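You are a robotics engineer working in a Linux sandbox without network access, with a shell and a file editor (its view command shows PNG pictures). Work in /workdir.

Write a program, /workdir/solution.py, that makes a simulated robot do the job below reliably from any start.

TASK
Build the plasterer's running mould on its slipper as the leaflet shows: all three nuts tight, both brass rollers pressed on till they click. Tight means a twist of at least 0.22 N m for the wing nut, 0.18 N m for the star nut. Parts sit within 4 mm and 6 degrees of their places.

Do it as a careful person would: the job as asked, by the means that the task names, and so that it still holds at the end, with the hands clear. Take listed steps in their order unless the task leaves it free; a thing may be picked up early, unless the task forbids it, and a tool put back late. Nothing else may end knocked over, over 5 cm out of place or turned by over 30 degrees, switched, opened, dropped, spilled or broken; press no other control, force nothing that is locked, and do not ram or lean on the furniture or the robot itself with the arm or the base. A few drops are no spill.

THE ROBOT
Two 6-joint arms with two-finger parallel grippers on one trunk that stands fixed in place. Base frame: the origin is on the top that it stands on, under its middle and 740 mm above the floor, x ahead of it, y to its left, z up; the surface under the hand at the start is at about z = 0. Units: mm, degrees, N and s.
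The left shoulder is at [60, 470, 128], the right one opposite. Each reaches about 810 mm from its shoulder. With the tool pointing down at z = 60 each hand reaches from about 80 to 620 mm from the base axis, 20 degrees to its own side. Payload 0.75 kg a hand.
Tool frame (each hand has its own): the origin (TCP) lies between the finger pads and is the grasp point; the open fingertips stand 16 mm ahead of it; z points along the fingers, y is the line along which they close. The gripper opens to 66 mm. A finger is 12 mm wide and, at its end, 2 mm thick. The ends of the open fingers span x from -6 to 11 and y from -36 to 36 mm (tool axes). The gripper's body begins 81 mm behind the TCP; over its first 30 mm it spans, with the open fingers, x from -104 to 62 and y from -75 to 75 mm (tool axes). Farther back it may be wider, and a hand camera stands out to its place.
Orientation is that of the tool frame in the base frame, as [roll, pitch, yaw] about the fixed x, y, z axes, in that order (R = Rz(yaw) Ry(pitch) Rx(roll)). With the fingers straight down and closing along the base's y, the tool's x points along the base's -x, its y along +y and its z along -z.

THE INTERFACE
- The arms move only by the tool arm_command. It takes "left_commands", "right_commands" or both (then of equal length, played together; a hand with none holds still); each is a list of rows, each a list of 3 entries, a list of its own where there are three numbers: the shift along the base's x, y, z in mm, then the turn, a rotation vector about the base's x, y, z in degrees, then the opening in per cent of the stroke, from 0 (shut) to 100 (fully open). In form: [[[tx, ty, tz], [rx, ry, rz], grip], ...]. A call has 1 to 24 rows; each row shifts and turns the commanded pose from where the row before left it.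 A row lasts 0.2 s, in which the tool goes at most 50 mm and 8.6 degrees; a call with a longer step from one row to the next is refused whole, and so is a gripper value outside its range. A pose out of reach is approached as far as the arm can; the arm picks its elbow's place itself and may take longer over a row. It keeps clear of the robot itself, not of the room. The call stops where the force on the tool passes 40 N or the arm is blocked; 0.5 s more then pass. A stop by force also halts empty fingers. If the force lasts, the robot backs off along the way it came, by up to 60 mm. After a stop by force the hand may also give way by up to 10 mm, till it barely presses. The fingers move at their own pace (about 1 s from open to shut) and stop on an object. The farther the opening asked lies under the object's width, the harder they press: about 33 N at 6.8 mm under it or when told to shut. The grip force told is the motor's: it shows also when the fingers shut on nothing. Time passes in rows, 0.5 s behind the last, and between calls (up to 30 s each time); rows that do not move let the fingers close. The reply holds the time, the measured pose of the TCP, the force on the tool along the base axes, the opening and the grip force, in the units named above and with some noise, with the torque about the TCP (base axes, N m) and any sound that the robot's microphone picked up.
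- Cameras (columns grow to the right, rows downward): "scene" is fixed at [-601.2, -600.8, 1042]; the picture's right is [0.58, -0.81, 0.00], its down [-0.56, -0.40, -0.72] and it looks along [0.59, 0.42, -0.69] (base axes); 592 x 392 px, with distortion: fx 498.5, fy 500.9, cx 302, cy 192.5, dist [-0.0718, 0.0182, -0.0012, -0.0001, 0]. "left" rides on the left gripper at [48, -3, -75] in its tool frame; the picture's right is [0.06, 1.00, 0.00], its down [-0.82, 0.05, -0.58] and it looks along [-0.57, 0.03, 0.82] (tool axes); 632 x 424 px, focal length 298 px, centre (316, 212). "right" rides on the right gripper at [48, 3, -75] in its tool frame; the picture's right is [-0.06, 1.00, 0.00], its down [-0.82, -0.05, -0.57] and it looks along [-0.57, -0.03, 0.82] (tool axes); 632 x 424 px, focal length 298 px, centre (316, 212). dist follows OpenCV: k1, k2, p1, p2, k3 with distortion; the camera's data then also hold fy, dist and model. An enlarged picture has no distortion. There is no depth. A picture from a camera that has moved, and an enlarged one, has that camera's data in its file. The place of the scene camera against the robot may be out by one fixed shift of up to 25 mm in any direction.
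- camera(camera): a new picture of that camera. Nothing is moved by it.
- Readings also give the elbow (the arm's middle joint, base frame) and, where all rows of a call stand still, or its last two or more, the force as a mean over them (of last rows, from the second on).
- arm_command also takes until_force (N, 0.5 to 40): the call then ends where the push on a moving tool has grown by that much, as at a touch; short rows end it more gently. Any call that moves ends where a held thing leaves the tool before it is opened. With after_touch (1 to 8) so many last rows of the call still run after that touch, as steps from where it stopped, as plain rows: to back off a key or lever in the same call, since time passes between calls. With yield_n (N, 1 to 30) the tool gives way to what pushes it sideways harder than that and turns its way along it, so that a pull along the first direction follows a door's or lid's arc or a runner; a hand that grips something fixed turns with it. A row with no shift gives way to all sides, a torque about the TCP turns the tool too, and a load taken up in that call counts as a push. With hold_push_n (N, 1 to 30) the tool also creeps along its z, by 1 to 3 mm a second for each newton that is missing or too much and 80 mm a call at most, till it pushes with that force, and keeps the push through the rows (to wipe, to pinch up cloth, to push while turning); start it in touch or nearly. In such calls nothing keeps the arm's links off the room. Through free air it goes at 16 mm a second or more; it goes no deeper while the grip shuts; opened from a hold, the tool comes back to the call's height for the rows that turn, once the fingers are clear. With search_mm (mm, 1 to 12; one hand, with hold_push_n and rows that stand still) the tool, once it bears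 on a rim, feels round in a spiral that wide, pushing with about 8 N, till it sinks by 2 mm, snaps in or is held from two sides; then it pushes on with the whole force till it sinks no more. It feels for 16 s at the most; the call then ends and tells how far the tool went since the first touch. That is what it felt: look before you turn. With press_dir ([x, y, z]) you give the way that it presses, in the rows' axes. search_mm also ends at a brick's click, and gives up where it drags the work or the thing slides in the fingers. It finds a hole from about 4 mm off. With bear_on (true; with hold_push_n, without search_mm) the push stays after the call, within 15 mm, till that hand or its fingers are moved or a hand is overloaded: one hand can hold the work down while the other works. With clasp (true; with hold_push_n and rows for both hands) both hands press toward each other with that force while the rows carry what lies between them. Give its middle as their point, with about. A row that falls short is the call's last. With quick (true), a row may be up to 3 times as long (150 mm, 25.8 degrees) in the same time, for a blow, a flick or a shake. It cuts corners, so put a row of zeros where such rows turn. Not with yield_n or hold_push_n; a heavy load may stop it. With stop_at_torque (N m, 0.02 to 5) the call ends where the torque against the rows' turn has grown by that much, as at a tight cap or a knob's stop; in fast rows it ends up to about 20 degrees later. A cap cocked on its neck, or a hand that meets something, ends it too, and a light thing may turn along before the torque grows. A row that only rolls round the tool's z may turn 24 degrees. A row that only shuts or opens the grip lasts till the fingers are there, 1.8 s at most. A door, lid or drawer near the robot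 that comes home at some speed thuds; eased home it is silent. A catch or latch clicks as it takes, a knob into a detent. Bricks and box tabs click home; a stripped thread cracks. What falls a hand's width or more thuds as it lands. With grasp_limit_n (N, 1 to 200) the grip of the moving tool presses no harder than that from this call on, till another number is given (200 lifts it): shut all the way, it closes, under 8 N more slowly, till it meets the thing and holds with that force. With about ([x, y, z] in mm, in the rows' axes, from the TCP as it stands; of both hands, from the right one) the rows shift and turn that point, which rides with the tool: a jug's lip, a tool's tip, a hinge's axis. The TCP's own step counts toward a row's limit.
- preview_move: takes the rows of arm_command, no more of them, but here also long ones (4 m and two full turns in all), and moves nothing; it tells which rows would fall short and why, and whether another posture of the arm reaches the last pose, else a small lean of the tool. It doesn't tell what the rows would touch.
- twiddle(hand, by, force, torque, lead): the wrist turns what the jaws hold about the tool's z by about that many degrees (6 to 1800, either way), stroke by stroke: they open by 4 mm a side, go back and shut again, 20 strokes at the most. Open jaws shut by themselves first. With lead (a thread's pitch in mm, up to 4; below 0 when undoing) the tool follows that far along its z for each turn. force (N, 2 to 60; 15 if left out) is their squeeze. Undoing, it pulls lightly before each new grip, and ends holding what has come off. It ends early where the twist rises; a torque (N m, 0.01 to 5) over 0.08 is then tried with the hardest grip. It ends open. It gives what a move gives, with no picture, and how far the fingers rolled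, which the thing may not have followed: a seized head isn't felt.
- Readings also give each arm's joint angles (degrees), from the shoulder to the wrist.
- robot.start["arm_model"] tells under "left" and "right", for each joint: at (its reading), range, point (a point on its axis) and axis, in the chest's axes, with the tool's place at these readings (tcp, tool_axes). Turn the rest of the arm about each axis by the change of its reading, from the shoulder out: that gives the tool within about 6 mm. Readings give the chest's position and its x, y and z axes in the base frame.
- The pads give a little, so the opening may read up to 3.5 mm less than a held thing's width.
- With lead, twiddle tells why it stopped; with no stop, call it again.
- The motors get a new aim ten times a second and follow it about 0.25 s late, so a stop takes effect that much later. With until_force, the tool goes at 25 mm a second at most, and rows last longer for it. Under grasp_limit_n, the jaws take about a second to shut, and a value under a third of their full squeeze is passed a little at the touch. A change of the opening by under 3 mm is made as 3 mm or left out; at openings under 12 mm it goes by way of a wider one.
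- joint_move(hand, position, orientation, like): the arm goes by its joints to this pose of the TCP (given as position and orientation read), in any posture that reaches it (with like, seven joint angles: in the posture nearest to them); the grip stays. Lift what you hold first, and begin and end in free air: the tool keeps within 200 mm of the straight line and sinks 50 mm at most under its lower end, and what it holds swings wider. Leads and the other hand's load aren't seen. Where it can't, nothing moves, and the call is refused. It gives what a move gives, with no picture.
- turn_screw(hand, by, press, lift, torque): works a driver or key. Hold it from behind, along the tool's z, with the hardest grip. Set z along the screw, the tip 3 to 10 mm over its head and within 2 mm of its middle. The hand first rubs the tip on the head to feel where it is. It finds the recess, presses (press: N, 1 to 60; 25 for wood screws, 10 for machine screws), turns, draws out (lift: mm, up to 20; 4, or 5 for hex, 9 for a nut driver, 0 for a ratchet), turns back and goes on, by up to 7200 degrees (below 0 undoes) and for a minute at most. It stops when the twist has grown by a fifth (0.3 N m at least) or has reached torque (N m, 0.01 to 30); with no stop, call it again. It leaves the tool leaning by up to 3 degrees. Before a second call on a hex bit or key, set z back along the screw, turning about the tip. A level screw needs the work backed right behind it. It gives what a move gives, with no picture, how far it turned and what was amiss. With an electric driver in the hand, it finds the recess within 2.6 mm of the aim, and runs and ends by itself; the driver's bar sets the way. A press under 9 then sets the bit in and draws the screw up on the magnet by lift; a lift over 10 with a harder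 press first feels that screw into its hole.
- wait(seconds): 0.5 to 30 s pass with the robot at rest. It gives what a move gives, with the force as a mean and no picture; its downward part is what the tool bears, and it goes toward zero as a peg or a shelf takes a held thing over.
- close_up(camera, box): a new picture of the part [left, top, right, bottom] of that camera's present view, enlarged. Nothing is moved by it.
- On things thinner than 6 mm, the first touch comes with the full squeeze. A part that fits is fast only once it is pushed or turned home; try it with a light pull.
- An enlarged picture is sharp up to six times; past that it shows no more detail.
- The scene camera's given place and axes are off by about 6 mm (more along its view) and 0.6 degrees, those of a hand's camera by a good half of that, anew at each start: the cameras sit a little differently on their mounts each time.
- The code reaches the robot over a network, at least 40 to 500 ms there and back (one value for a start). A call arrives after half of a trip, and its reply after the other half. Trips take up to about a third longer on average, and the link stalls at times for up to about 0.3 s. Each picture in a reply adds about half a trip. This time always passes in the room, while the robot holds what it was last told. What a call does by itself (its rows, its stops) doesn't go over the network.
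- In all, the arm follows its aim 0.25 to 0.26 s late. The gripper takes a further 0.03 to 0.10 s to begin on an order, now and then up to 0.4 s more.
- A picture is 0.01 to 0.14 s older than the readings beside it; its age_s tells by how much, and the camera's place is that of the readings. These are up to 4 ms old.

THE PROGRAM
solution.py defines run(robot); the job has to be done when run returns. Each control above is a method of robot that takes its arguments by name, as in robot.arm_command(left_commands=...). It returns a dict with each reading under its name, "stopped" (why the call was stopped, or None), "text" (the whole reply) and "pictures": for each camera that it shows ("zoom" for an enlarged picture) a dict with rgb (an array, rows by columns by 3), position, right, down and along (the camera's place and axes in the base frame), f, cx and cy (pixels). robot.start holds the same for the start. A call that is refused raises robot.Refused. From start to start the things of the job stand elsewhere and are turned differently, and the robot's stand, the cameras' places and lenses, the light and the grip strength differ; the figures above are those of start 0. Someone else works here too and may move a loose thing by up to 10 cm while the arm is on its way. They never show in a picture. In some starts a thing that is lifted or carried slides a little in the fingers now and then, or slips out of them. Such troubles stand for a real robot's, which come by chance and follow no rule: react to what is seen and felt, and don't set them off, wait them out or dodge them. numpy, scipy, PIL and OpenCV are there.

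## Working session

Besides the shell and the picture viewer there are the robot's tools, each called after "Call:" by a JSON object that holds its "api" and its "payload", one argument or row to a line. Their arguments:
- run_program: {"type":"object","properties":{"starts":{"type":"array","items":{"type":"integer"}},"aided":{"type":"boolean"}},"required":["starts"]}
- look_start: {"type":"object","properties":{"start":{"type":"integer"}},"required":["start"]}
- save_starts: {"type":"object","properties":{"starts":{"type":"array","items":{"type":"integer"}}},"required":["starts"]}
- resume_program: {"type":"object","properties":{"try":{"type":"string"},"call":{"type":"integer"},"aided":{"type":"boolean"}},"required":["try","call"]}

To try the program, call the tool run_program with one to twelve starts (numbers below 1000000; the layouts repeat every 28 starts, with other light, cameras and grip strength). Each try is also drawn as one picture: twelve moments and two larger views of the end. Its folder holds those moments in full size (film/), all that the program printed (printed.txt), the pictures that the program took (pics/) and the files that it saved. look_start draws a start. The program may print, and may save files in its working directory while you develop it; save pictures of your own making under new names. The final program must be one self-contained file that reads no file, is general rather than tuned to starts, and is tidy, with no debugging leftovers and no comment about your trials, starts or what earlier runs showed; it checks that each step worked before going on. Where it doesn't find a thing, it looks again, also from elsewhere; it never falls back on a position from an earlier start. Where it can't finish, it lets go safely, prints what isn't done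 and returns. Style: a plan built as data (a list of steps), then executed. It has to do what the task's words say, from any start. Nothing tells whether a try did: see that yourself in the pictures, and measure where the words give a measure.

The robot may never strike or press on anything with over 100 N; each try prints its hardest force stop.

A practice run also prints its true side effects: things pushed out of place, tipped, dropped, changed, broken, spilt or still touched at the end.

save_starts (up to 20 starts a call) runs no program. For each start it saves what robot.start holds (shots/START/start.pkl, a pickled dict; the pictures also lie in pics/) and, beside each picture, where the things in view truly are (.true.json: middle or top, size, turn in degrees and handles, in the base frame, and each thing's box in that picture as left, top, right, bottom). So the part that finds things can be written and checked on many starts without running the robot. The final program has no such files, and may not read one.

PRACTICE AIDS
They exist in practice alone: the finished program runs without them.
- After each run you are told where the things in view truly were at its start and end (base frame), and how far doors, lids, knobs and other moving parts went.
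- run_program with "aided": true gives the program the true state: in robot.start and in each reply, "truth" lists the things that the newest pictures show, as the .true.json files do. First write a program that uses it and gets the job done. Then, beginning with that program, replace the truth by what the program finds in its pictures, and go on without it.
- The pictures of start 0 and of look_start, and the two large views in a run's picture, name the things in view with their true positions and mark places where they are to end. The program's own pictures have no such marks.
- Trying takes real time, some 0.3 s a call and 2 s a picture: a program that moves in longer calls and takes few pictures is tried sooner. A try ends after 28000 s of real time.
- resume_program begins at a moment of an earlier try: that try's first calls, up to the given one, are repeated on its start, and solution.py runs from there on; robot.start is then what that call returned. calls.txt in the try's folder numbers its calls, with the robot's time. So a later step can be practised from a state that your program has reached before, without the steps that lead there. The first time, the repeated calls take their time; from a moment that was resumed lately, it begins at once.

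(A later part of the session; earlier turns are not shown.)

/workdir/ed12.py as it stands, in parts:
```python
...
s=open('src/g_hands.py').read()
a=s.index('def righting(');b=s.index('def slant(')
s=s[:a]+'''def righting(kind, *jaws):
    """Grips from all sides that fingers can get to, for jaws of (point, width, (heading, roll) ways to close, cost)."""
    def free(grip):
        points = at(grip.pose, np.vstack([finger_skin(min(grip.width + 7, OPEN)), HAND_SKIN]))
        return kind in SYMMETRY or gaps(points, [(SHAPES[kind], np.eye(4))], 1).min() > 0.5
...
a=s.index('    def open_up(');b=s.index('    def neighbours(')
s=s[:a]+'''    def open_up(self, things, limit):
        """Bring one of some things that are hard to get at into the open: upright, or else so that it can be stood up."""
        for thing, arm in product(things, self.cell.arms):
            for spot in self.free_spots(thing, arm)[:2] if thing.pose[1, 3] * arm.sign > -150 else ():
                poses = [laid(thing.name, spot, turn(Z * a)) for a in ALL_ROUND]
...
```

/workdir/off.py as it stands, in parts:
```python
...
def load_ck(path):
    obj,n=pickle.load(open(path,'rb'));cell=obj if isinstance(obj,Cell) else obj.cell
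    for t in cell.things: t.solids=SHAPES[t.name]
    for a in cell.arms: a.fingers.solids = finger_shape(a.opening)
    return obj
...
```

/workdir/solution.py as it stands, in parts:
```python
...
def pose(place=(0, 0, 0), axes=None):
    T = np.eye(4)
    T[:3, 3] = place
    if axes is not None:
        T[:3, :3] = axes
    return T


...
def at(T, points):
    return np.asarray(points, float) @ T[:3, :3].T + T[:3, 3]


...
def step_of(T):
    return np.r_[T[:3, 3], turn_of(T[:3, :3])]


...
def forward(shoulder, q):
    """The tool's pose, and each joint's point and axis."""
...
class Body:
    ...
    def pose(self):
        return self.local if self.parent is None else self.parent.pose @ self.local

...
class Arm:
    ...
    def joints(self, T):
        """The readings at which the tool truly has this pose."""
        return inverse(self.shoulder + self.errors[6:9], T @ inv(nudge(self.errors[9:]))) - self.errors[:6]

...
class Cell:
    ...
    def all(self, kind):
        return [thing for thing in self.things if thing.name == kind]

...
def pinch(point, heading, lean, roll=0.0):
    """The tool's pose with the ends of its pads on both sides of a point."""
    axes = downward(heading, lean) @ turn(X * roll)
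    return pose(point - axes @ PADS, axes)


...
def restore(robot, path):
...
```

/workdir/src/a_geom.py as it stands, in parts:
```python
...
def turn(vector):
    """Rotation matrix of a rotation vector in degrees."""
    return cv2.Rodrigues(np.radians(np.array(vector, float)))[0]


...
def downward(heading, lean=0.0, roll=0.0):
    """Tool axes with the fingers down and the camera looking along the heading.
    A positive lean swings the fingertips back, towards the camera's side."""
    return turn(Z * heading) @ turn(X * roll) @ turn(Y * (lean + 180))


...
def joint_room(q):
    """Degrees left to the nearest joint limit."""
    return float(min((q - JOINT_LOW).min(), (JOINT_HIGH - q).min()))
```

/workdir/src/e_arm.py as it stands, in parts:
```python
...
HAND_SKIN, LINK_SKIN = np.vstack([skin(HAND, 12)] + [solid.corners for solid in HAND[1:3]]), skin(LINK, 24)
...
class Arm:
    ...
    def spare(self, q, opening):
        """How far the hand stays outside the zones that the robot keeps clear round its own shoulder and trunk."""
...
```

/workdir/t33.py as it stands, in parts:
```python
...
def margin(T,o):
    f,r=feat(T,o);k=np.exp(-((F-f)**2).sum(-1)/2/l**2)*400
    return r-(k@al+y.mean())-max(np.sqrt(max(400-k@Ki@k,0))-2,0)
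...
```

```bash
cd /workdir; grep -v "preview\|  fit \|   spot\|lower\|aligned" runs/048_start26/log.txt | sed -n '/STEP 6/,$p' | cut -c1-200 | head -50; grep -c preview runs/048_start26/log.txt; cat ev2.sh
```

```text
[174 290s] STEP 6 fit washer right real 623
[200 297s] move washer cost 4.60784383957546 [   4.59    5.48   16.51   66.62 -142.87   14.16] 30.65653534730081
[211 314s]    off [ 0.54 -0.48  0.14 -0.2  -0.14  0.  ] False
[216 317s] in hand washer True 20.3 [-0.64 -0.03  0.   -0.09  0.2   0.31]
[235 339s] seated washer [-0.02 -0.44  0.93  0.12 -0.04  0.09]
[235 339s] CHECKPOINT 7
[235 339s] STEP 7 fit washer left real 696
[469 434s] shift right wing nut [ 289.86 -260.      0.  ] cost 3.238716729671508 [  -2.44   -6.72   17.91 -134.21  -93.97  -28.53] 29.010300155619866
[478 445s]    off [ 0.13  0.22 -0.08 -0.07 -0.12 -0.24] False
[483 448s] in hand wing nut True 14.8 [ 0.97  0.    0.86 -1.75  0.75 -1.26]
[873 581s] shift right wing nut [ 229.86 -320.      0.  ] cost 2.6307504358554032 [ -2.96   5.13  18.41 147.88 -85.38  20.78] 31.04710294754737
[884 595s]    off [ 0.76  0.37 -0.2  -0.14  0.04  0.01] False
[889 598s] in hand wing nut True 14.8 [-0.52 -0.71 -0.32 -2.76  4.61  5.4 ]
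[1298 720s] TROUBLE the left hand can't get at the washer
[1698 846s] TROUBLE the left hand can't get at the washer
[2098 972s] TROUBLE the left hand can't get at the washer
[2501 1102s] TROUBLE the left hand can't get at the washer
[2911 1235s] TROUBLE the left hand can't get at the washer
[3319 1367s] TROUBLE the left hand can't get at the washer
[3727 1497s] TROUBLE the left hand can't get at the washer
[4135 1624s] TROUBLE the left hand can't get at the washer
[4544 1758s] TROUBLE the left hand can't get at the washer
[4953 1888s] TROUBLE the left hand can't get at the washer
4309
#!/bin/bash
# ev2.sh RUN [from to]: main events
grep -h "STEP\|TROUBLE\|shift\|move \|drag\|DROPPED\|FOUND\|LOST\|REACH\|seated\|stopped: [a-zA-Z]*[^e] " runs/$1/log.txt | awk -F'[][ ]' -v a=${2:-0} -v b=${3:-99999} '$2>=a && $2<=b' | sed 's/array//g; s/\(\.[0-9]\)[0-9]*/\1/g; s/  */ /g; s/\[ /[/g; s/np.float64//g' | cut -c1-${W:-170}
```

```bash
cd /workdir; grep -v "preview\|  fit \|   spot\|lower\|aligned" runs/048_start214/log.txt | sed -n '/STEP 17/,$p' | cut -c1-200 | head -20; ls runs/048_start214/*.pkl | tail -4; ls runs/048_start26/*.pkl | tail -5; for s in 227 228 230; do echo == $s; grep -B14 -A6 "TROUBLE" runs/048_start$s/log.txt | grep -v "preview\|   spot" | cut -c1-170 | head -48; done
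```

```text
[1089 1436s] STEP 17 fit roller right real 2870
[1106 1449s] TROUBLE the right hand can't get at the roller
[1123 1460s] TROUBLE the right hand can't get at the roller
[1140 1483s] TROUBLE the right hand can't get at the roller
[1157 1505s] TROUBLE the right hand can't get at the roller
[1174 1526s] TROUBLE the right hand can't get at the roller
[1189 1526s] TROUBLE the right hand can't get at the roller
[1204 1526s] TROUBLE the right hand can't get at the roller
[1219 1526s] TROUBLE the right hand can't get at the roller
[1234 1526s] TROUBLE the right hand can't get at the roller
[1249 1526s] TROUBLE the right hand can't get at the roller
runs/048_start214/ck_1070.pkl
runs/048_start214/ck_1089.pkl
runs/048_start214/fits.pkl
runs/048_start214/moves.pkl
runs/048_start26/ck_0136.pkl
runs/048_start26/ck_0174.pkl
runs/048_start26/ck_0235.pkl
runs/048_start26/fits.pkl
runs/048_start26/moves.pkl
== 227
[313 406s] drag [  28.86 -338.86   10.5 ] [  28.86 -314.86   10.5 ] [  33.86 -306.2    10.5 ] 11.782348718230395 3.868713943439306
[317 416s]   fit 317 right tray q 1.00 n 159 step [ 0.97  0.08 -0.   -0.19 -0.14 -0.14] sd [1.01 1.   0.93 0.24 0.24 0.24]
[317 416s]   fit 317 right washer q 0.99 n 48 step [ 0.07 -0.03  0.11  1.73  1.23  0.85] sd [0.98 1.02 2.52 2.05 2.24 1.27]
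[318 416s]   fit 318 right washer q 0.90 n 112 step [ 0.19  0.19  0.39  0.29 -0.6   0.17] sd [0.91 1.04 2.2  0.96 1.   0.84]
[322 421s]   fit 322 right washer q 0.80 n 66 step [ 0.36  0.26  0.49  0.11 -0.1   0.05] sd [1.   0.88 1.76 0.6  0.61 0.7 ]
[342 441s]   fit 342 right tray q 0.95 n 194 step [-0.32  0.04 -0.06 -0.06  0.01 -0.05] sd [0.69 0.56 0.64 0.17 0.21 0.2 ]
[342 441s]   fit 342 right washer q 0.23 n 41 step [  2.86 -13.54   2.34  -0.    -0.08   0.32] sd [3.48 2.74 1.45 0.17 0.19 2.02]
[342 441s]   fit 342 right washer q 0.24 n 40 step [  3.06 -21.03   0.56   0.07  -0.14  -0.  ] sd [4.6  4.06 1.48 0.34 0.36 4.48]
[343 441s]   fit 343 right washer q 0.16 n 99 step [ 1.59 -7.18  0.88 -0.   -0.04  0.09] sd [3.49 2.74 1.45 0.17 0.19 2.02]
[343 441s]   fit 343 right washer q 0.19 n 91 step [ -0.12 -17.7   -0.29   0.09  -0.13   0.96] sd [4.6  4.06 1.49 0.34 0.36 4.48]
[343 441s] TROUBLE the washer isn't where it should be
[343 441s] LOST washer [  34.4 -306.3    8.     0.     0.     0. ]
[349 454s]   fit 349 right slipper q 0.97 n 100 step [-2.69  0.89  0.39  0.14  0.16  0.29] sd [1.9  1.92 1.9  0.22 0.23 0.28]
[349 454s]   fit 349 right tray q 0.74 n 170 step [ 0.57  0.66 -1.    0.05 -0.14 -0.01] sd [1.09 0.91 1.6  0.16 0.17 0.17]
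[349 454s]   fit 349 right leaflet q 0.99 n 145 step [-0.06 -0.57  0.08  0.01  0.   -0.07] sd [0.69 0.84 1.17 0.14 0.13 0.15]
[349 454s]   fit 349 right stock q 0.98 n 112 step [-0.03 -0.39  0.19 -0.04 -0.   -0.  ] sd [0.36 1.27 1.49 0.15 0.15 0.2 ]
[349 454s]   fit 349 right template q 0.97 n 64 step [ 0.1  -1.1  -0.88 -0.11  0.03  0.  ] sd [0.81 3.2  2.09 0.14 0.17 0.15]
== 228
[203 333s] move washer cost 4.022886595184633 [ -3.86   6.68  14.95 140.61 -81.18  35.06] 30.599341431155413
[208 351s]   fit 208 right tray q 1.00 n 228 step [ 0.4   0.09  0.11 -0.08  0.02  0.08] sd [0.97 1.23 1.05 0.26 0.25 0.25]
[208 351s]   fit 208 right washer q 1.00 n 76 step [ 0.04  0.38  0.13 -0.07  0.02 -0.14] sd [0.31 0.36 2.53 0.2  0.17 0.57]
[209 351s]   fit 209 right washer q 1.00 n 181 step [ 0.09 -0.06 -1.17 -0.    0.   -0.01] sd [0.22 0.27 2.53 0.19 0.16 0.54]
[212 354s]   fit 212 right washer q 0.98 n 183 step [-0.07 -0.21 -0.82  0.02 -0.01  0.01] sd [0.32 0.32 2.17 0.19 0.17 0.52]
[215 357s]    off [ 0.35 -0.51  2.5   0.26 -0.18 -0.05] False
[216 358s] arm_command {} stopped: stopped in row 1 (right hand): the force on the tool passed its limit at 40 N (the readings are from after the stop); the commanded pos
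[216 358s] TROUBLE the right hand met something
[216 358s] LOST washer [  22.66 -287.46    8.02   -0.      0.   -114.21]
[216 358s] LOST washer [  21.16 -339.89   14.58    1.29   35.87   -0.13]
[216 358s] LOST wing nut [  79.29 -327.07    8.     -0.01   -0.    169.88]
[216 358s] LOST wing nut [  65.18 -265.5     8.      0.01   -0.   -166.49]
[224 372s]   fit 224 right slipper q 0.80 n 158 step [-0.76  1.6  -1.59  0.11  0.07 -0.07] sd [1.72 1.74 1.73 0.24 0.24 0.31]
[224 372s]   fit 224 right tray q 0.90 n 102 step [ 2.26  1.15  3.07 -0.06  0.02 -0.01] sd [1.22 0.95 1.69 0.15 0.17 0.18]
== 230
[988 840s] shift right washer [248.49  -4.71 146.49] cost 13.049219706128186 [   5.63    7.32   11.51   81.1  -111.43    6.33] 30.912472066238486
[992 847s]   fit 992 right tray q 0.95 n 128 step [ 1.24  0.35 -0.11  0.1  -0.01 -0.  ] sd [0.9  0.93 0.99 0.23 0.22 0.23]
[992 847s]   fit 992 right washer q 0.98 n 52 step [ 0.16 -0.18 -0.82  0.03  0.08 -0.3 ] sd [0.85 0.5  2.38 0.16 0.2  0.55]
[993 847s]   fit 993 right washer q 0.91 n 127 step [-0.48 -0.26 -1.45  0.   -0.02 -0.  ] sd [0.81 0.45 2.38 0.15 0.19 0.51]
[996 851s]   fit 996 right washer q 0.91 n 132 step [-0.23  0.13 -1.28 -0.02  0.02  0.  ] sd [0.77 0.35 2.01 0.16 0.19 0.5 ]
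[998 854s]    off [ 0.18 -0.29  0.98  0.06  0.41 -0.01] False
[1000 856s] TROUBLE the washer slipped out of the fingers
[1000 856s] LOST washer [  15.65 -340.4    26.32    1.72    4.05   -3.51]
[1009 872s]   fit 1009 right tray q 0.94 n 202 step [-2.44  0.7  -0.78  0.11  0.13 -0.  ] sd [1.79 1.79 1.84 0.24 0.24 0.23]
[1009 872s]   fit 1009 right wing nut q 0.94 n 47 step [-0.04  0.45 -9.44 -0.   -0.01 -0.03] sd [0.82 1.23 6.93 0.17 0.16 0.28]
[1009 872s]   fit 1009 right wing nut q 0.95 n 52 step [-1.78  0.45 -3.13 -0.   -0.02 -0.03] sd [3.65 0.9  6.78 0.15 0.14 0.28]
--
[1368 1069s]   fit 1368 right washer q 1.00 n 42 step [-0.61  0.79 -0.24  0.21 -2.03  0.86] sd [ 1.27  0.85  2.07  2.21  9.88 10.39]
[1369 1069s]   fit 1369 right washer q 0.92 n 94 step [ 0.17  0.3   0.62 -0.03 -2.49  0.88] sd [0.71 0.33 2.02 1.22 1.83 3.05]
[1369 1069s] in hand washer True 21.7 [-0.22 -1.75  0.24 -4.5   1.37 -1.09]
[1373 1078s]   fit 1373 right stock q 0.94 n 145 step [ 0.52 -0.57 -0.86  0.04 -0.03 -0.15] sd [1.19 1.22 1.32 0.25 0.24 0.31]
[1373 1078s]   fit 1373 right brace q 0.58 n 22 step [ 0.34 -0.71 -0.2   0.16 -0.01 -0.11] sd [0.67 0.45 1.3  0.23 0.21 0.21]
[1373 1078s]   fit 1373 right brace q 0.70 n 18 step [-0.58 -0.19  0.43 -0.    0.06  0.14] sd [0.75 0.59 1.32 0.25 0.27 0.53]
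[1373 1078s]   fit 1373 right slipper q 0.98 n 203 step [ 0.11 -0.26  0.33 -0.08 -0.    0.06] sd [0.49 0.33 1.16 0.15 0.17 0.16]
[1373 1078s]   fit 1373 right washer q 0.93 n 48 step [ 0.2   0.02  0.25  0.58 -0.31  0.17] sd [0.77 0.3  1.97 0.86 1.04 1.87]
[1374 1078s]   fit 1374 right stock q 0.92 n 109 step [-0.38  0.24 -0.89  0.04 -0.04 -0.02] sd [0.42 0.23 1.06 0.11 0.13 0.13]
[1374 1078s]   fit 1374 right brace q 0.77 n 51 step [-0.36 -0.52 -0.85  0.3  -0.06 -0.08] sd [0.36 0.34 1.19 0.21 0.17 0.15]
[1374 1078s]   fit 1374 right brace q 0.89 n 42 step [-0.11 -0.35  0.41  0.04 -0.    0.04] sd [0.29 0.5  1.19 0.22 0.22 0.25]
[1374 1078s]   fit 1374 right slipper q 1.00 n 201 step [-0.11  0.03 -0.1   0.02  0.03  0.03] sd [0.38 0.19 1.04 0.1  0.11 0.09]
[1374 1078s]   fit 1374 right washer q 0.76 n 106 step [-0.09  0.07 -0.13  0.37 -0.39  0.27] sd [0.77 0.3  1.97 0.86 1.04 1.87]
[1374 1078s]   fit 1374 right washer q 0.91 n 106 step [ 1.24  0.63  2.63  4.26 -3.08  1.31] sd [1.25 1.29 5.37 6.06 6.09 6.29]
[1374 1078s] TROUBLE the washer lies badly in the fingers
[1379 1091s]   fit 1379 right washer q 0.95 n 46 step [ 0.38  0.29  0.94  0.41  0.5  -0.26] sd [1.   0.45 2.3  1.25 0.98 2.32]
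[1380 1091s]   fit 1380 right washer q 0.89 n 104 step [ 0.18  0.24  0.61 -0.52  0.22  0.22] sd [0.91 0.44 2.04 1.04 0.82 1.97]
[1382 1094s]   fit 1382 right washer q 0.92 n 105 step [-0.01  0.2   0.3  -0.49  0.45  0.09] sd [0.91 0.44 2.04 1.04 0.82 1.97]
[1383 1095s]    aligned 0 [-0.55 -0.14 16.83 -0.17  0.04  0.07]
[1384 1096s]    lower [-0.67  0.44  0.12  0.32 -0.06  0.04]
[1386 1099s] LOST washer [ 350.   -290.      0.02   -0.      0.    -70.92]
```

```bash
cd /workdir; cat t33.py | head -40; cat > t74.py <<'E'
import sys,builtins,pickle,numpy as np,time
src=open('solution.py').read();exec(src)
import glob
for run_,ck in (('048_start26','ck_0235'),('048_start230',None),('048_start27',None),('048_start224',None),('048_start231',None)):
    f='/workdir/runs/%s/%s.pkl'%(run_,ck) if ck else sorted(glob.glob('/workdir/runs/%s/ck_*.pkl'%run_))[6]
    J=restore(None,f);c=J.cell;a=c.right
    w=min(c.all('washer'),key=lambda t:t.pose[1,3]);print(run_,step_of(w.pose),a.errors[:9])
    T=pinch(at(w.pose,Z*3),215,-50);print('  reading offset',(forward(a.shoulder,a.joints(T))[0]-T)[:3,3], a.joints(T))
E
cd /tmp/w; cp /workdir/solution.py .; python3 /workdir/t74.py; cd /workdir; grep -h "shift right washer\|move washer" runs/048_start{27,224,230,231}/log.txt runs/038_*/log.txt | cut -c1-150
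```

```text
exec(open('off.py').read())
from scipy.optimize import differential_evolution
Ts,op=pickle.load(open('bound.pkl','rb'));S=np.array([60,-470,0.]);sh=np.array([60,-470,128.])
def feat(T,o):
    # in the frame that turns with the place of the tool
    u=unit((T[:3,3]-S)*(1,1,0));B=np.c_[u,np.cross(Z,u),Z].T;y=B@T[:3,1];side=np.sign(y[0]+.3*y[1]);z=B@T[:3,2]
    return np.r_[z*2,y*side,T[2,3]/60,o/80,side*.2],norm((T[:3,3]-S)[:2])
F,y=map(np.array,zip(*[feat(T,o) for T,o in zip(Ts,op)]));l=.7
Ki=np.linalg.inv(np.exp(-((F[:,None]-F)**2).sum(-1)/2/l**2)*400+np.eye(len(F))*.5);al=Ki@(y-y.mean());print((al/np.diag(Ki)).std())
def margin(T,o):
    f,r=feat(T,o);k=np.exp(-((F-f)**2).sum(-1)/2/l**2)*400
    return r-(k@al+y.mean())-max(np.sqrt(max(400-k@Ki@k,0))-2,0)
if __name__=='__main__':
  for run in sorted(glob.glob('runs/031*')):
    cks=sorted(glob.glob(run+'/ck*'));J=load_ck(cks[5]);c=J.cell;arm=c.right;W=at(c.one('tray').pose,(-28,-40,20.5));out=[]
    def parts(p):
        hd,lean,roll,px,pz=p;axes=downward(hd,lean)@turn(X*roll);T=pose(W-axes@np.array([px,0,pz]),axes);q=arm.joints(T)
        return margin(forward(sh,q)[0],27+abs(roll)/15),joint_room(q),at(T,HAND_SKIN)[:,2].min(),q
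    def cost(p):
        m,j,h,q=parts(p);return -m+5*max(1-j,0)+max(17-h,0)
    for mr in (.1,10,20,30):
        r=differential_evolution(cost,[(0,360),(-70,70),(-mr,mr),(1,5.3),(9,13)],maxiter=25,popsize=10,seed=1,polish=False);out.append('%5.1f(%3d %3d %3d)'%(-r.fun,*r.x[:3]))
    print(run[-2:],*out,arm.errors[:6].round(1),flush=True)
048_start26 [  18.86 -341.9    18.01   -0.      0.      0.09] [-0.08 -0.09  0.18  1.74 -3.56 -1.69 -2.96 -2.77  1.41]
  reading offset [ 3.26 -7.38  6.7 ] [  67.48    6.57  144.13   23.42   79.21 -162.9 ]
048_start230 [  16.22 -343.     18.     -0.     -0.     -0.15] [ 0.71 -0.13 -0.22  0.71 -0.79  3.46  4.1  -2.91  0.13]
  reading offset [-3.15 -1.39  1.59] [  68.98    5.84  145.33   26.16   76.16 -166.85]
048_start27 [   4.28 -341.67   18.     -0.      0.01   -0.02] [-0.07  0.1   0.13 -1.15  2.17  1.41  0.06 -1.85  1.81]
  reading offset [-0.28 10.17 -5.72] [  71.44    5.57  145.58   29.51   72.11 -164.33]
048_start224 [  14.38 -342.44   17.97   -0.      0.     -0.  ] [ 1.1   0.3  -0.13 -4.45 -0.53  4.6   0.6   1.25  0.55]
  reading offset [-9.72  8.75  5.32] [  68.1     5.19  145.76   30.72   75.8  -168.22]
048_start231 [   1.86 -282.36    8.     -0.02    0.   -164.05] [ 0.69  0.22  0.14 -4.37  1.35 -0.65 -6.37 -0.48  0.82]
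  reading offset [ 0.2  15.79  1.55] [  73.63   14.2   133.75   34.46   75.03 -159.33]
[178 258s] move washer cost 4.112205956349854 [   8.11   -1.43   14.53  -12.91 -147.52   -3.7 ] 35.674710123140905
[208 303s] move washer cost 2.9326692026844605 [ -2.03   5.57  15.81 139.03 -97.35  19.54] 35.54262275835471
[317 336s] shift right washer [251.08  -5.9  146.5 ] cost 5.924863712863493 [   7.32    6.14   14.03   47.02 -129.18   19.  ] 35.687353636532315
[345 379s] move washer cost 2.828814833451811 [  2.41   2.02  17.1  -61.56 169.14   0.  ] 35.529463096531444
[219 409s] move washer cost 4.288922471236044 [   4.96    5.91   16.15   65.01 -139.41   16.21] 35.63254801456786
[371 495s] shift right washer [244.96  -4.79 146.55] cost 6.4781097723496055 [   7.32    6.14   12.83   47.02 -129.18   19.  ] 26.556632001787023
[399 535s] move washer cost 2.8254722101394663 [  1.57   2.73  17.1  -90.   155.88   0.  ] 35.61557291666656
[357 443s] move washer cost 3.7794700383913478 [   8.11   -1.43   14.53  -12.91 -147.52   -3.7 ] 35.67471012314097
[988 840s] shift right washer [248.49  -4.71 146.49] cost 13.049219706128186 [   5.63    7.32   11.51   81.1  -111.43    6.33] 30.912472066238486
[1354 1015s] shift right washer [248.52  -5.02 146.49] cost 13.802872120398876 [   5.7     7.71   10.92   78.4  -109.61    9.56] 30.401411586381364
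[1396 1117s] shift right washer [249.34  -5.12 146.49] cost 2.614902792181689 [   1.08    2.96   15.9  -103.24  147.45    0.  ] 35.62279642986523
[1421 1156s] move washer cost 2.844255776249976 [  2.73   1.57  17.1  -46.59 173.87   0.  ] 35.615572916666956
[360 654s] move washer cost 5.352873190506749 [   7.32    6.14   12.83   47.02 -129.18   19.  ] 30.556632001786927
[514 769s] shift right washer [249.25  -4.32 146.47] cost 3.710102245486726 [   7.04    1.24   16.51   13.6  -155.47    2.89] 35.65653534730082
[542 805s] move washer cost 2.8415147821904734 [   3.82    0.67   17.19   15.34 -175.34    0.54] 35.60797380543395
[210 368s] move washer cost 3.735471763728982 [   1.34   -7.59   14.95 -100.69 -119.99  -25.1 ] 35.71495645656814
[404 527s] shift right washer [250.47  -4.13 146.51] cost 8.181717119633802 [   7.32    6.14   12.83   47.02 -129.18   19.  ] 26.556632001786916
[432 572s] move washer cost 2.8219684437669352 [  2.41   2.02  17.1  -61.56 169.14   0.  ] 35.529463096531984
[266 350s] move washer cost 5.232095669713114 [   7.13    4.12   15.73   38.49 -143.64   11.04] 30.786181538595315
[365 419s] shift right washer [248.05  -4.37 146.5 ] cost 5.726384208269911 [   7.32    6.14   12.83   47.02 -129.18   19.  ] 30.556632001786912
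[393 457s] move washer cost 2.816011459272401 [  2.73   1.57  17.1  -46.59 173.87   0.  ] 35.615572916666636
[223 324s] move washer cost 3.9298110078722233 [   8.11   -1.43   14.53  -12.91 -147.52   -3.7 ] 35.67471012314108
[288 379s] shift right washer [250.4  -18.94 146.49] cost 4.115910226745829 [ -2.82   7.74  14.53 129.03 -90.35  37.  ] 35.67471012314108
[316 415s] move washer cost 2.859479916154881 [  -0.55    3.1    17.1  -137.89  115.7     0.  ] 35.52946309653193
[186 270s] move washer cost 3.91429258969894 [   8.11   -1.43   14.53  -12.91 -147.52   -3.7 ] 35.67471012314096
[296 321s] shift right washer [247.11  -6.01 146.5 ] cost 5.691336073485468 [   7.32    6.14   12.83   47.02 -129.18   19.  ] 35.55663200178691
[325 354s] move washer cost 2.8155050643255977 [  2.41   2.02  17.1  -61.56 169.14   0.  ] 35.52946309653204
[260 380s] move washer cost 3.7769074195909056 [  0.9    1.07  17.87 151.22  70.51 -32.14] 35.74179959001407
[295 434s] move washer cost 3.2048050294060357 [   0.32   -0.55   17.75 -145.57   84.04   25.67] 35.59526681247044
[363 475s] shift right washer [249.33  -5.58 146.51] cost 5.539806426153164 [   3.4    -1.24   18.93 -163.06   28.75   52.98] 30.590730758591214
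[393 521s] move washer cost 2.810865712752763 [   3.64   -1.33   17.19  -30.57 -173.38   -1.07] 35.607973805433474
[215 391s] move washer cost 4.809312496819366 [   1.45   -2.51   19.06 -137.97   79.66   39.56] 30.786181538595343
[255 438s] shift right washer [245.98  -4.45 146.21] cost 5.33987892555965 [   6.68    5.61   15.23   49.71 -136.58   16.15] 30.59073075859132
[286 486s] move washer cost 2.84085781132156 [   2.97    2.49   17.19   60.27 -165.6     2.1 ] 35.60797380543411
[203 267s] move washer cost 4.553309121942676 [   5.48    4.59   16.51   53.72 -147.58   11.42] 30.656535347300814
[806 506s] shift right washer [251.24  -2.75 146.54] cost 13.226900579188925 [   5.55    6.9    12.07   83.79 -113.18    3.02] 31.70822583296885
[833 535s] move washer cost 2.8157608111910095 [  2.41   2.02  17.1  -61.56 169.14   0.  ] 35.52946309653219
[219 267s] move washer cost 5.580932807972997 [   7.02    5.89   14.66   48.37 -132.89   17.6 ] 30.73858355702153
[322 323s] shift right washer [245.25  -4.77 146.5 ] cost 6.9927305754509375 [   7.32    6.14   12.83   47.02 -129.18   19.  ] 26.556632001786916
[349 354s] move washer cost 2.815603621369229 [  2.41   2.02  17.1  -61.56 169.14   0.  ] 35.529463096531934
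[373 498s] move washer cost 3.7262134305357066 [   8.11   -1.43   14.53  -12.91 -147.52   -3.7 ] 35.67471012314108
[1240 973s] shift right washer [251.9   -2.47 146.51] cost 13.055589275657383 [   5.47    6.43   12.59   86.45 -114.87   -0.37] 32.25193091754274
[1270 1015s] move washer cost 2.833264364680598 [  2.41   2.02  17.1  -61.56 169.14   0.  ] 35.529463096531515
[387 462s] move washer cost 3.875527827450116 [   8.11   -1.43   14.53  -12.91 -147.52   -3.7 ] 35.67471012314097
[513 502s] shift right washer [248.01  -4.46 146.48] cost 8.40336247802333 [   7.32    6.14   14.03   47.02 -129.18   19.  ] 26.687353636532265
[542 552s] move washer cost 2.8394828670966614 [   2.49    2.97   17.19   74.53 -159.83    2.6 ] 35.60797380543388
[231 297s] move washer cost 3.9154921157094256 [   8.11   -1.43   14.53  -12.91 -147.52   -3.7 ] 35.674710123140976
[329 374s] shift right washer [247.1   -3.6  146.51] cost 4.874319379852422 [ -4.58   7.93  14.66 132.41 -76.45  48.19] 35.69792028943142
[356 417s] move washer cost 2.8376473270233196 [  -1.57    2.73   17.1  -155.88   90.      0.  ] 35.61557291666663
[199 268s] move washer cost 3.7712306259604835 [  1.38   1.65  17.91 148.75  69.36 -37.09] 35.71495645656803
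[652 478s] shift right washer [250.19  -4.97 146.49] cost 17.787431832153857 [   5.55    6.9    12.07   83.79 -113.18    3.02] 31.708412618707317
[684 515s] move washer cost 2.832067153422072 [  2.41   2.02  17.1  -61.56 169.14   0.  ] 35.52946309653176
```

```bash
cd /workdir; cat > t75.py <<'E'
import sys
exec(open('t33.py').read().split("if __name__")[0])
import glob
for run_,ck in (('048_start26','ck_0235'),('048_start230',None),('048_start27',None)):
    f='/workdir/runs/%s/%s.pkl'%(run_,ck) if ck else sorted(glob.glob('/workdir/runs/%s/ck_*.pkl'%run_))[6]
    J=load_ck(f);c=J.cell;arm=c.right
    w=min(c.all('washer'),key=lambda t:t.pose[1,3]);W=at(w.pose,Z*2.5)
    def parts(p):
        hd,lean,roll,px,pz=p;axes=downward(hd,lean)@turn(X*roll);T=pose(W-axes@np.array([px,0,pz]),axes);q=arm.joints(T)
        return margin(forward(sh,q)[0],26.5+abs(roll)/15),joint_room(q),at(T,HAND_SKIN)[:,2].min(),q,T
    def cost(p):
        m,j,h,q,T=parts(p);return -m+5*max(.5-j,0)+max(12-h,0)
    for mr,lim in ((.1,(1,5.3,13)),(32,(1,5.3,13)),(.1,(-1.8,8.1,15.5)),(32,(-1.8,8.1,15.5)),(45,(-1.8,8.1,15.5)),(32,(-4,10,17.5))):
        r=differential_evolution(cost,[(0,360),(-70,70),(-mr,mr),lim[:2],(9,lim[2])],maxiter=25,popsize=10,seed=1,polish=False)
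        m,j,h,q,T=parts(r.x);print(run_,mr,lim,'%.1f'%-r.fun,r.x.round(1),'spare %.1f'%arm.spare(q,27),'tilt %.0f'%np.degrees(np.arcsin(T[2,1])),q.round(),flush=True)
E
timeout 170 python3 t75.py
```

```text
1.9081797545455776
048_start26 0.1 (1, 5.3, 13) -0.5 [210.2 -61.2   0.    1.4  13. ] spare -0.4 tilt -0 [  61.   16.  141.   26.   84. -167.]
048_start26 32 (1, 5.3, 13) 7.6 [275.  -31.9  31.8   1.2  11.2] spare 5.4 tilt -27 [ 75.   4. 143.  19.  78. 157.]
048_start26 0.1 (-1.8, 8.1, 15.5) 0.2 [209.4 -60.5  -0.   -1.4  15.5] spare 0.5 tilt 0 [  61.   16.  141.   26.   84. -167.]
048_start26 32 (-1.8, 8.1, 15.5) 11.7 [275.3 -33.4  31.7  -1.8  15.2] spare 9.6 tilt -26 [ 75.   5. 141.  18.  79. 158.]
048_start26 45 (-1.8, 8.1, 15.5) 18.9 [104.7  24.5 -37.3   8.   15.4] spare 12.1 tilt 33 [ 74.   5. 142.  20.  77. -34.]
048_start26 32 (-4, 10, 17.5) 14.1 [275.5 -35.9  31.9  -3.7  15.8] spare 11.3 tilt -25 [ 76.   7. 140.  18.  80. 160.]
048_start230 0.1 (1, 5.3, 13) 5.8 [229.7 -53.2   0.1   1.2  13. ] spare 9.8 tilt -0 [  76.   12.  139.   21.   81. -170.]
048_start230 32 (1, 5.3, 13) 21.4 [ 94.5  28.6 -31.4   5.3  13. ] spare 15.5 tilt 27 [ 76.   2. 145.  22.  72. -28.]
048_start230 0.1 (-1.8, 8.1, 15.5) 8.3 [230.  -52.7  -0.   -1.8  15.5] spare 12.1 tilt 0 [  76.   12.  139.   21.   81. -170.]
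048_start230 32 (-1.8, 8.1, 15.5) 19.1 [271.6 -39.5  31.3  -1.8  14.6] spare 15.6 tilt -24 [ 76.   8. 141.  21.  78. 159.]
048_start230 45 (-1.8, 8.1, 15.5) 25.2 [289.8 -33.5  44.4  -1.6  14.5] spare 18.6 tilt -36 [ 76.  12. 139.  21.  81. 143.]
048_start230 32 (-4, 10, 17.5) 21.1 [271.8 -38.7  31.5  -3.8  14.9] spare 17.2 tilt -24 [ 76.   8. 141.  21.  78. 159.]
048_start27 0.1 (1, 5.3, 13) 20.3 [44.6 50.   0.   5.1 12.9] spare 20.7 tilt -0 [ 76.  10. 141.  25.  74.  14.]
048_start27 32 (1, 5.3, 13) 27.0 [ 86.5  40.2 -31.6   4.4  10.4] spare 22.5 tilt 24 [ 76.   9. 142.  26.  73. -17.]
048_start27 0.1 (-1.8, 8.1, 15.5) 23.0 [45.1 49.6  0.1  8.1 15.3] spare 23.3 tilt -0 [ 76.  10. 140.  25.  74.  14.]
048_start27 32 (-1.8, 8.1, 15.5) 26.7 [266.1 -35.1  29.7  -1.2  15.3] spare 22.4 tilt -24 [ 76.   3. 144.  26.  71. 162.]
048_start27 45 (-1.8, 8.1, 15.5) 37.1 [290.4 -26.3  44.8  -1.3  15.3] spare 34.3 tilt -39 [ 76.   9. 141.  26.  75. 139.]
048_start27 32 (-4, 10, 17.5) 31.3 [270.5 -29.7  31.6  -3.6  17.5] spare 26.2 tilt -27 [ 76.   1. 145.  26.  70. 156.]
```

```bash
cd /workdir; cat src/f_scout.py | head -150
```

```text
# ---------------------------------------------------------------- finding things

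# Mean and scatter of the tints by which stuffs are told apart at first sight, and the stuffs that look alike.
HUES = {BENCH: ((0.16, -0.28, 5.1), (0.05, 0.08, 0.3)), WOOD: ((0.42, -0.36, 4.6), (0.09, 0.1, 0.45)),
        STEEL: ((0.04, -0.07, 5.0), (0.08, 0.09, 0.45)), GREEN: ((-0.14, -0.18, 4.6), (0.06, 0.07, 0.6)),
        BRASS: ((0.27, -0.85, 4.8), (0.2, 0.3, 0.6)), BLACK: ((0.06, -0.05, 3.7), (0.07, 0.08, 0.6))}
ALIKE = np.array([BENCH, WOOD, WOOD, STEEL, STEEL, GREEN, BRASS, BLACK, BLACK, BLACK, STEEL, STEEL])
LOOKS = {"slipper": (WOOD,), "tray": (GREEN,), "leaflet": (STEEL,), "stock": (WOOD, GREEN), "template": (STEEL, GREEN),
         "brace": (WOOD,), "star nut": (BLACK, STEEL), "roller": (BRASS,), "washer": (STEEL,), "wing nut": (STEEL,)}
HOLDERS = {"stock": ("socket", 22.0), "template": ("hanger", 14.0)}
SYMMETRY = {"washer": 10, "roller": 10, "wing nut": 180, "star nut": 60}
PEGS = np.array([(-28.0, 40.0, 18.0), (-28.0, -40.0, 18.0)])
WORKSPACE = np.array([(-70.0, -520.0), (550.0, 520.0)])
MIRRORING, ROUND = ("washer", "wing nut"), ("washer", "roller")
GLOSS = {"washer": 1.0, "wing nut": 1.0, "roller": 0.55}
# The turns from upright with which things come to rest after a fall.
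LIES = {kind: np.array([turn(spin) for spin in [0 * Z] + {
    "stock": [90 * X, -90 * X], "template": [90 * X, -81 * X], "brace": [94 * Y, -94 * Y, -90 * X], "wing nut": [90 * Y, 114 * Y, 42 * X],
    "star nut": [90 * X, 67 * X, 180 * X], "roller": [90 * X, 180 * X]}.get(kind, [])]) for kind in LOOKS}
FACING = ("slipper", "tray", "leaflet")
# Poses of the left hand, above all things, to look round from: x, y, z, heading and lean. The right one's mirror them.
FIRST_VIEWS = [(260, 280, 310, 180, -5), (270, 200, 310, -110, 0), (250, 300, 310, -35, -10)]
VIEW_RANGE = (160, 90, 310, -180, -30), (380, 340, 330, 180, 10)
SPOTS = np.array([(x, y, 10.0) for x in range(-50, 441, 20) for y in range(-420, 421, 20)])
ANYWHERE, PROPPED = (150, 150, 0.1, 0.05, 0.05, 40), (4, 4, 4, 5, 5, 5)


def in_workspace(points):
    return ((points[..., :2] > WORKSPACE[0]) & (points[..., :2] < WORKSPACE[1])).all(-1)


def allowed(kind, places, headings):
    """Whether a thing may stand so: within the robot's workspace, and the large ones facing it."""
    return in_workspace(places) & (np.abs(wrap(headings)) < (60 if kind in FACING else 181))


def over(body, points):
    """Whether points are over the board that a tray or slipper is."""
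    return (np.abs(at(inv(body.pose), points))[..., :2] < body.solids[0].high[:2]).all(-1)


def likeness(tint, stuffs):
    """For each pixel, the chance that it shows one of these stuffs."""
    odds = {stuff: (1 + (((tint - mean) / scatter) ** 2).sum(-1) / 8) ** -5.5 / np.prod(scatter)
            for stuff, (mean, scatter) in HUES.items()}
    return sum(odds[stuff] for stuff in stuffs) / sum(odds.values())


def strangeness(tint, expected):
    """For each pixel, how unlike it is to the others that should show the same stuff; 0 to 1."""
    usual = np.zeros_like(tint)
    for stuff in np.unique(expected):
        usual[expected == stuff] = np.median(tint[expected == stuff], 0)
    return 1 - np.exp(-(((tint - usual) / (0.12, 0.12, 0.55)) ** 2).sum(-1))


def spread_out(points, count):
    """So many of some points, each as far as can be from those before."""
    chosen, far = [], np.linalg.norm(points - points.mean(0), axis=1)
    for _ in range(count):
        chosen.append(points[far.argmax()])
        far = np.minimum(far if len(chosen) > 1 else np.inf, np.linalg.norm(points - chosen[-1], axis=1))
    return np.array(chosen)


CELL, CORNERS = 3.0, {kind: spread_out(np.vstack([SKINS[kind]] + [solid.corners for solid in SHAPES[kind]]), 80) for kind in LOOKS}


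def pins_down(T, found):
    """Whether a match leaves a thing in a pose no way to slide on its support."""
    ways = block_diag(T[:2, :3], T[2, :3])
    planar = ways @ found.weight @ ways.T + np.diag((1e-4, 1e-4, 1e-2))
    return np.linalg.eigvalsh(np.linalg.inv(planar)[:2, :2]).max() < 0.7 ** 2


def gape(picture, camera, body):
    """From -1 to 1: how much darker than its rim a hole looks that a small thing turns to a camera; 0 if it turns none."""
    (solids, T), eye = body, camera[:3, 3]
    for hole in [solid for solid in solids if solid.stuff == HOLE]:
        rings = at(T, hole.middle + np.multiply.outer((0.5, 1.6), hole.corners - hole.middle))
        if (cast([body], eye, unit(rings[0] - eye))[2] == HOLE).all():
            inner, outer = np.median(tints(sample(picture.smooth, picture.project(camera, rings)[0]))[..., 2], 1)
            return float(np.clip((outer - inner - 0.1) / 0.3, -1, 1))
    return 0.0


def borrowed(picture, camera, body, others):
    """The share of a body's edges that lie where the others would show an edge anyway."""
    edges = Outline(picture, camera, body, others, 6.0)
    sides = [cast(others, camera[:3, 3], picture.rays(camera, edges.pixels + step * edges.across)) for step in (-4, 4)]
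    (_, _, near, near_normal), (_, _, far, far_normal) = sides
    return ((near != far) | ((near_normal * far_normal).sum(1) < 0.6)).sum() / max(len(near), 1)


class Scout:
    """Finding the things whose places aren't known."""

    def __init__(self, cell):
        self.cell, self.credit = cell, dict.fromkeys(cell.things, 0)
        self.chances = {thing: np.ones(len(SPOTS)) for thing in cell.things}
        self.relief = None

    def missing(self, kinds=LOOKS):
        return [thing for kind in kinds for thing in self.cell.all(kind) if not thing.placed]

    def sought(self):
        """The missing things that can be looked for: small ones only once all that they may lie on is known."""
        return [thing for thing in self.missing() if thing.name not in SYMMETRY or len(self.supports(thing.name)) == 2]

    def odds(self, thing):
        """How likely a missing thing is to be at each spot."""
        tray, odds = self.cell.one("tray"), self.chances[thing]
        if thing.name in MIRRORING and tray.known:
            odds = odds * (1 + 100 * over(tray, SPOTS))
        return odds / odds.sum()

    def supports(self, kind):
        return [body for body in map(self.cell.one, ("tray", "slipper")) if body.known and kind in SYMMETRY]

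    def map_relief(self):
        """Note how high the known things stand over each cell of the workspace."""
        cells = np.stack(np.meshgrid(*(np.arange(*ends, CELL) + CELL / 2 for ends in WORKSPACE.T), [0.0], indexing="ij"), -1)
        eye = np.r_[WORKSPACE.mean(0), 1e5]
        bodies = [thing.shape for thing in self.cell.things if thing.known and not isinstance(thing.parent, Arm)]
        heights = (1 - cast(bodies, eye, cells.reshape(-1, 3) - eye)[0].clip(0, 1)) * eye[2]
        self.relief = cv2.erode(heights.reshape(cells.shape[:2]), np.ones((3, 3)))

    def stances(self, thing, places):
        """The poses in which a thing rests at some (x, y, heading, lie). A washer may sit on a peg or lean against it."""
        kind, T = thing.name, np.tile(np.eye(4), (len(places), 1, 1))
        T[:, :3, :3] = Rotation.from_rotvec(places[:, 2:3] * Z, degrees=True).as_matrix() @ LIES[kind][places[:, 3].astype(int)]
        T[:, :2, 3], T[:, 2, 3] = places[:, :2], HOLDERS.get(kind, (None, 0.0))[1]
        if thing.upset:
            points = CORNERS[kind] @ T[:, :3, :3].transpose(0, 2, 1) + T[:, None, :3, 3]
            cells = ((points[..., :2] - WORKSPACE[0]) // CELL).astype(int).clip(0, np.subtract(self.relief.shape, 1))
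            T[:, 2, 3] += (self.relief[cells[..., 0], cells[..., 1]] - points[..., 2]).max(1)
        for body in self.supports(kind):
            T[over(body, T[:, :3, 3]) & (not thing.upset or kind == "washer"), 2, 3] = body.solids[0].high[2]
            for peg in at(body.pose, PEGS) if (kind, body.name) == ("washer", "tray") else ():
                away = (T[:, :3, 3] - peg) * (1, 1, 0)
                far = np.linalg.norm(away, axis=1)
                leans = far < 17.6
                tilt = np.interp(far[leans], (11.5, 13.5, 15.1, 17.6), (38, 33, 30, 26.4))
                T[leans, :3, :3] = Rotation.from_rotvec(np.cross(Z, unit(away[leans])) * tilt[:, None], degrees=True).as_matrix()
                T[leans, :3, 3] += unit(away[leans]) * (11.5 - far[leans, None]).clip(0) + np.outer(11.25 * np.sin(np.radians(tilt)), Z)
                T[far < 6] = pose(peg)
        return T
```

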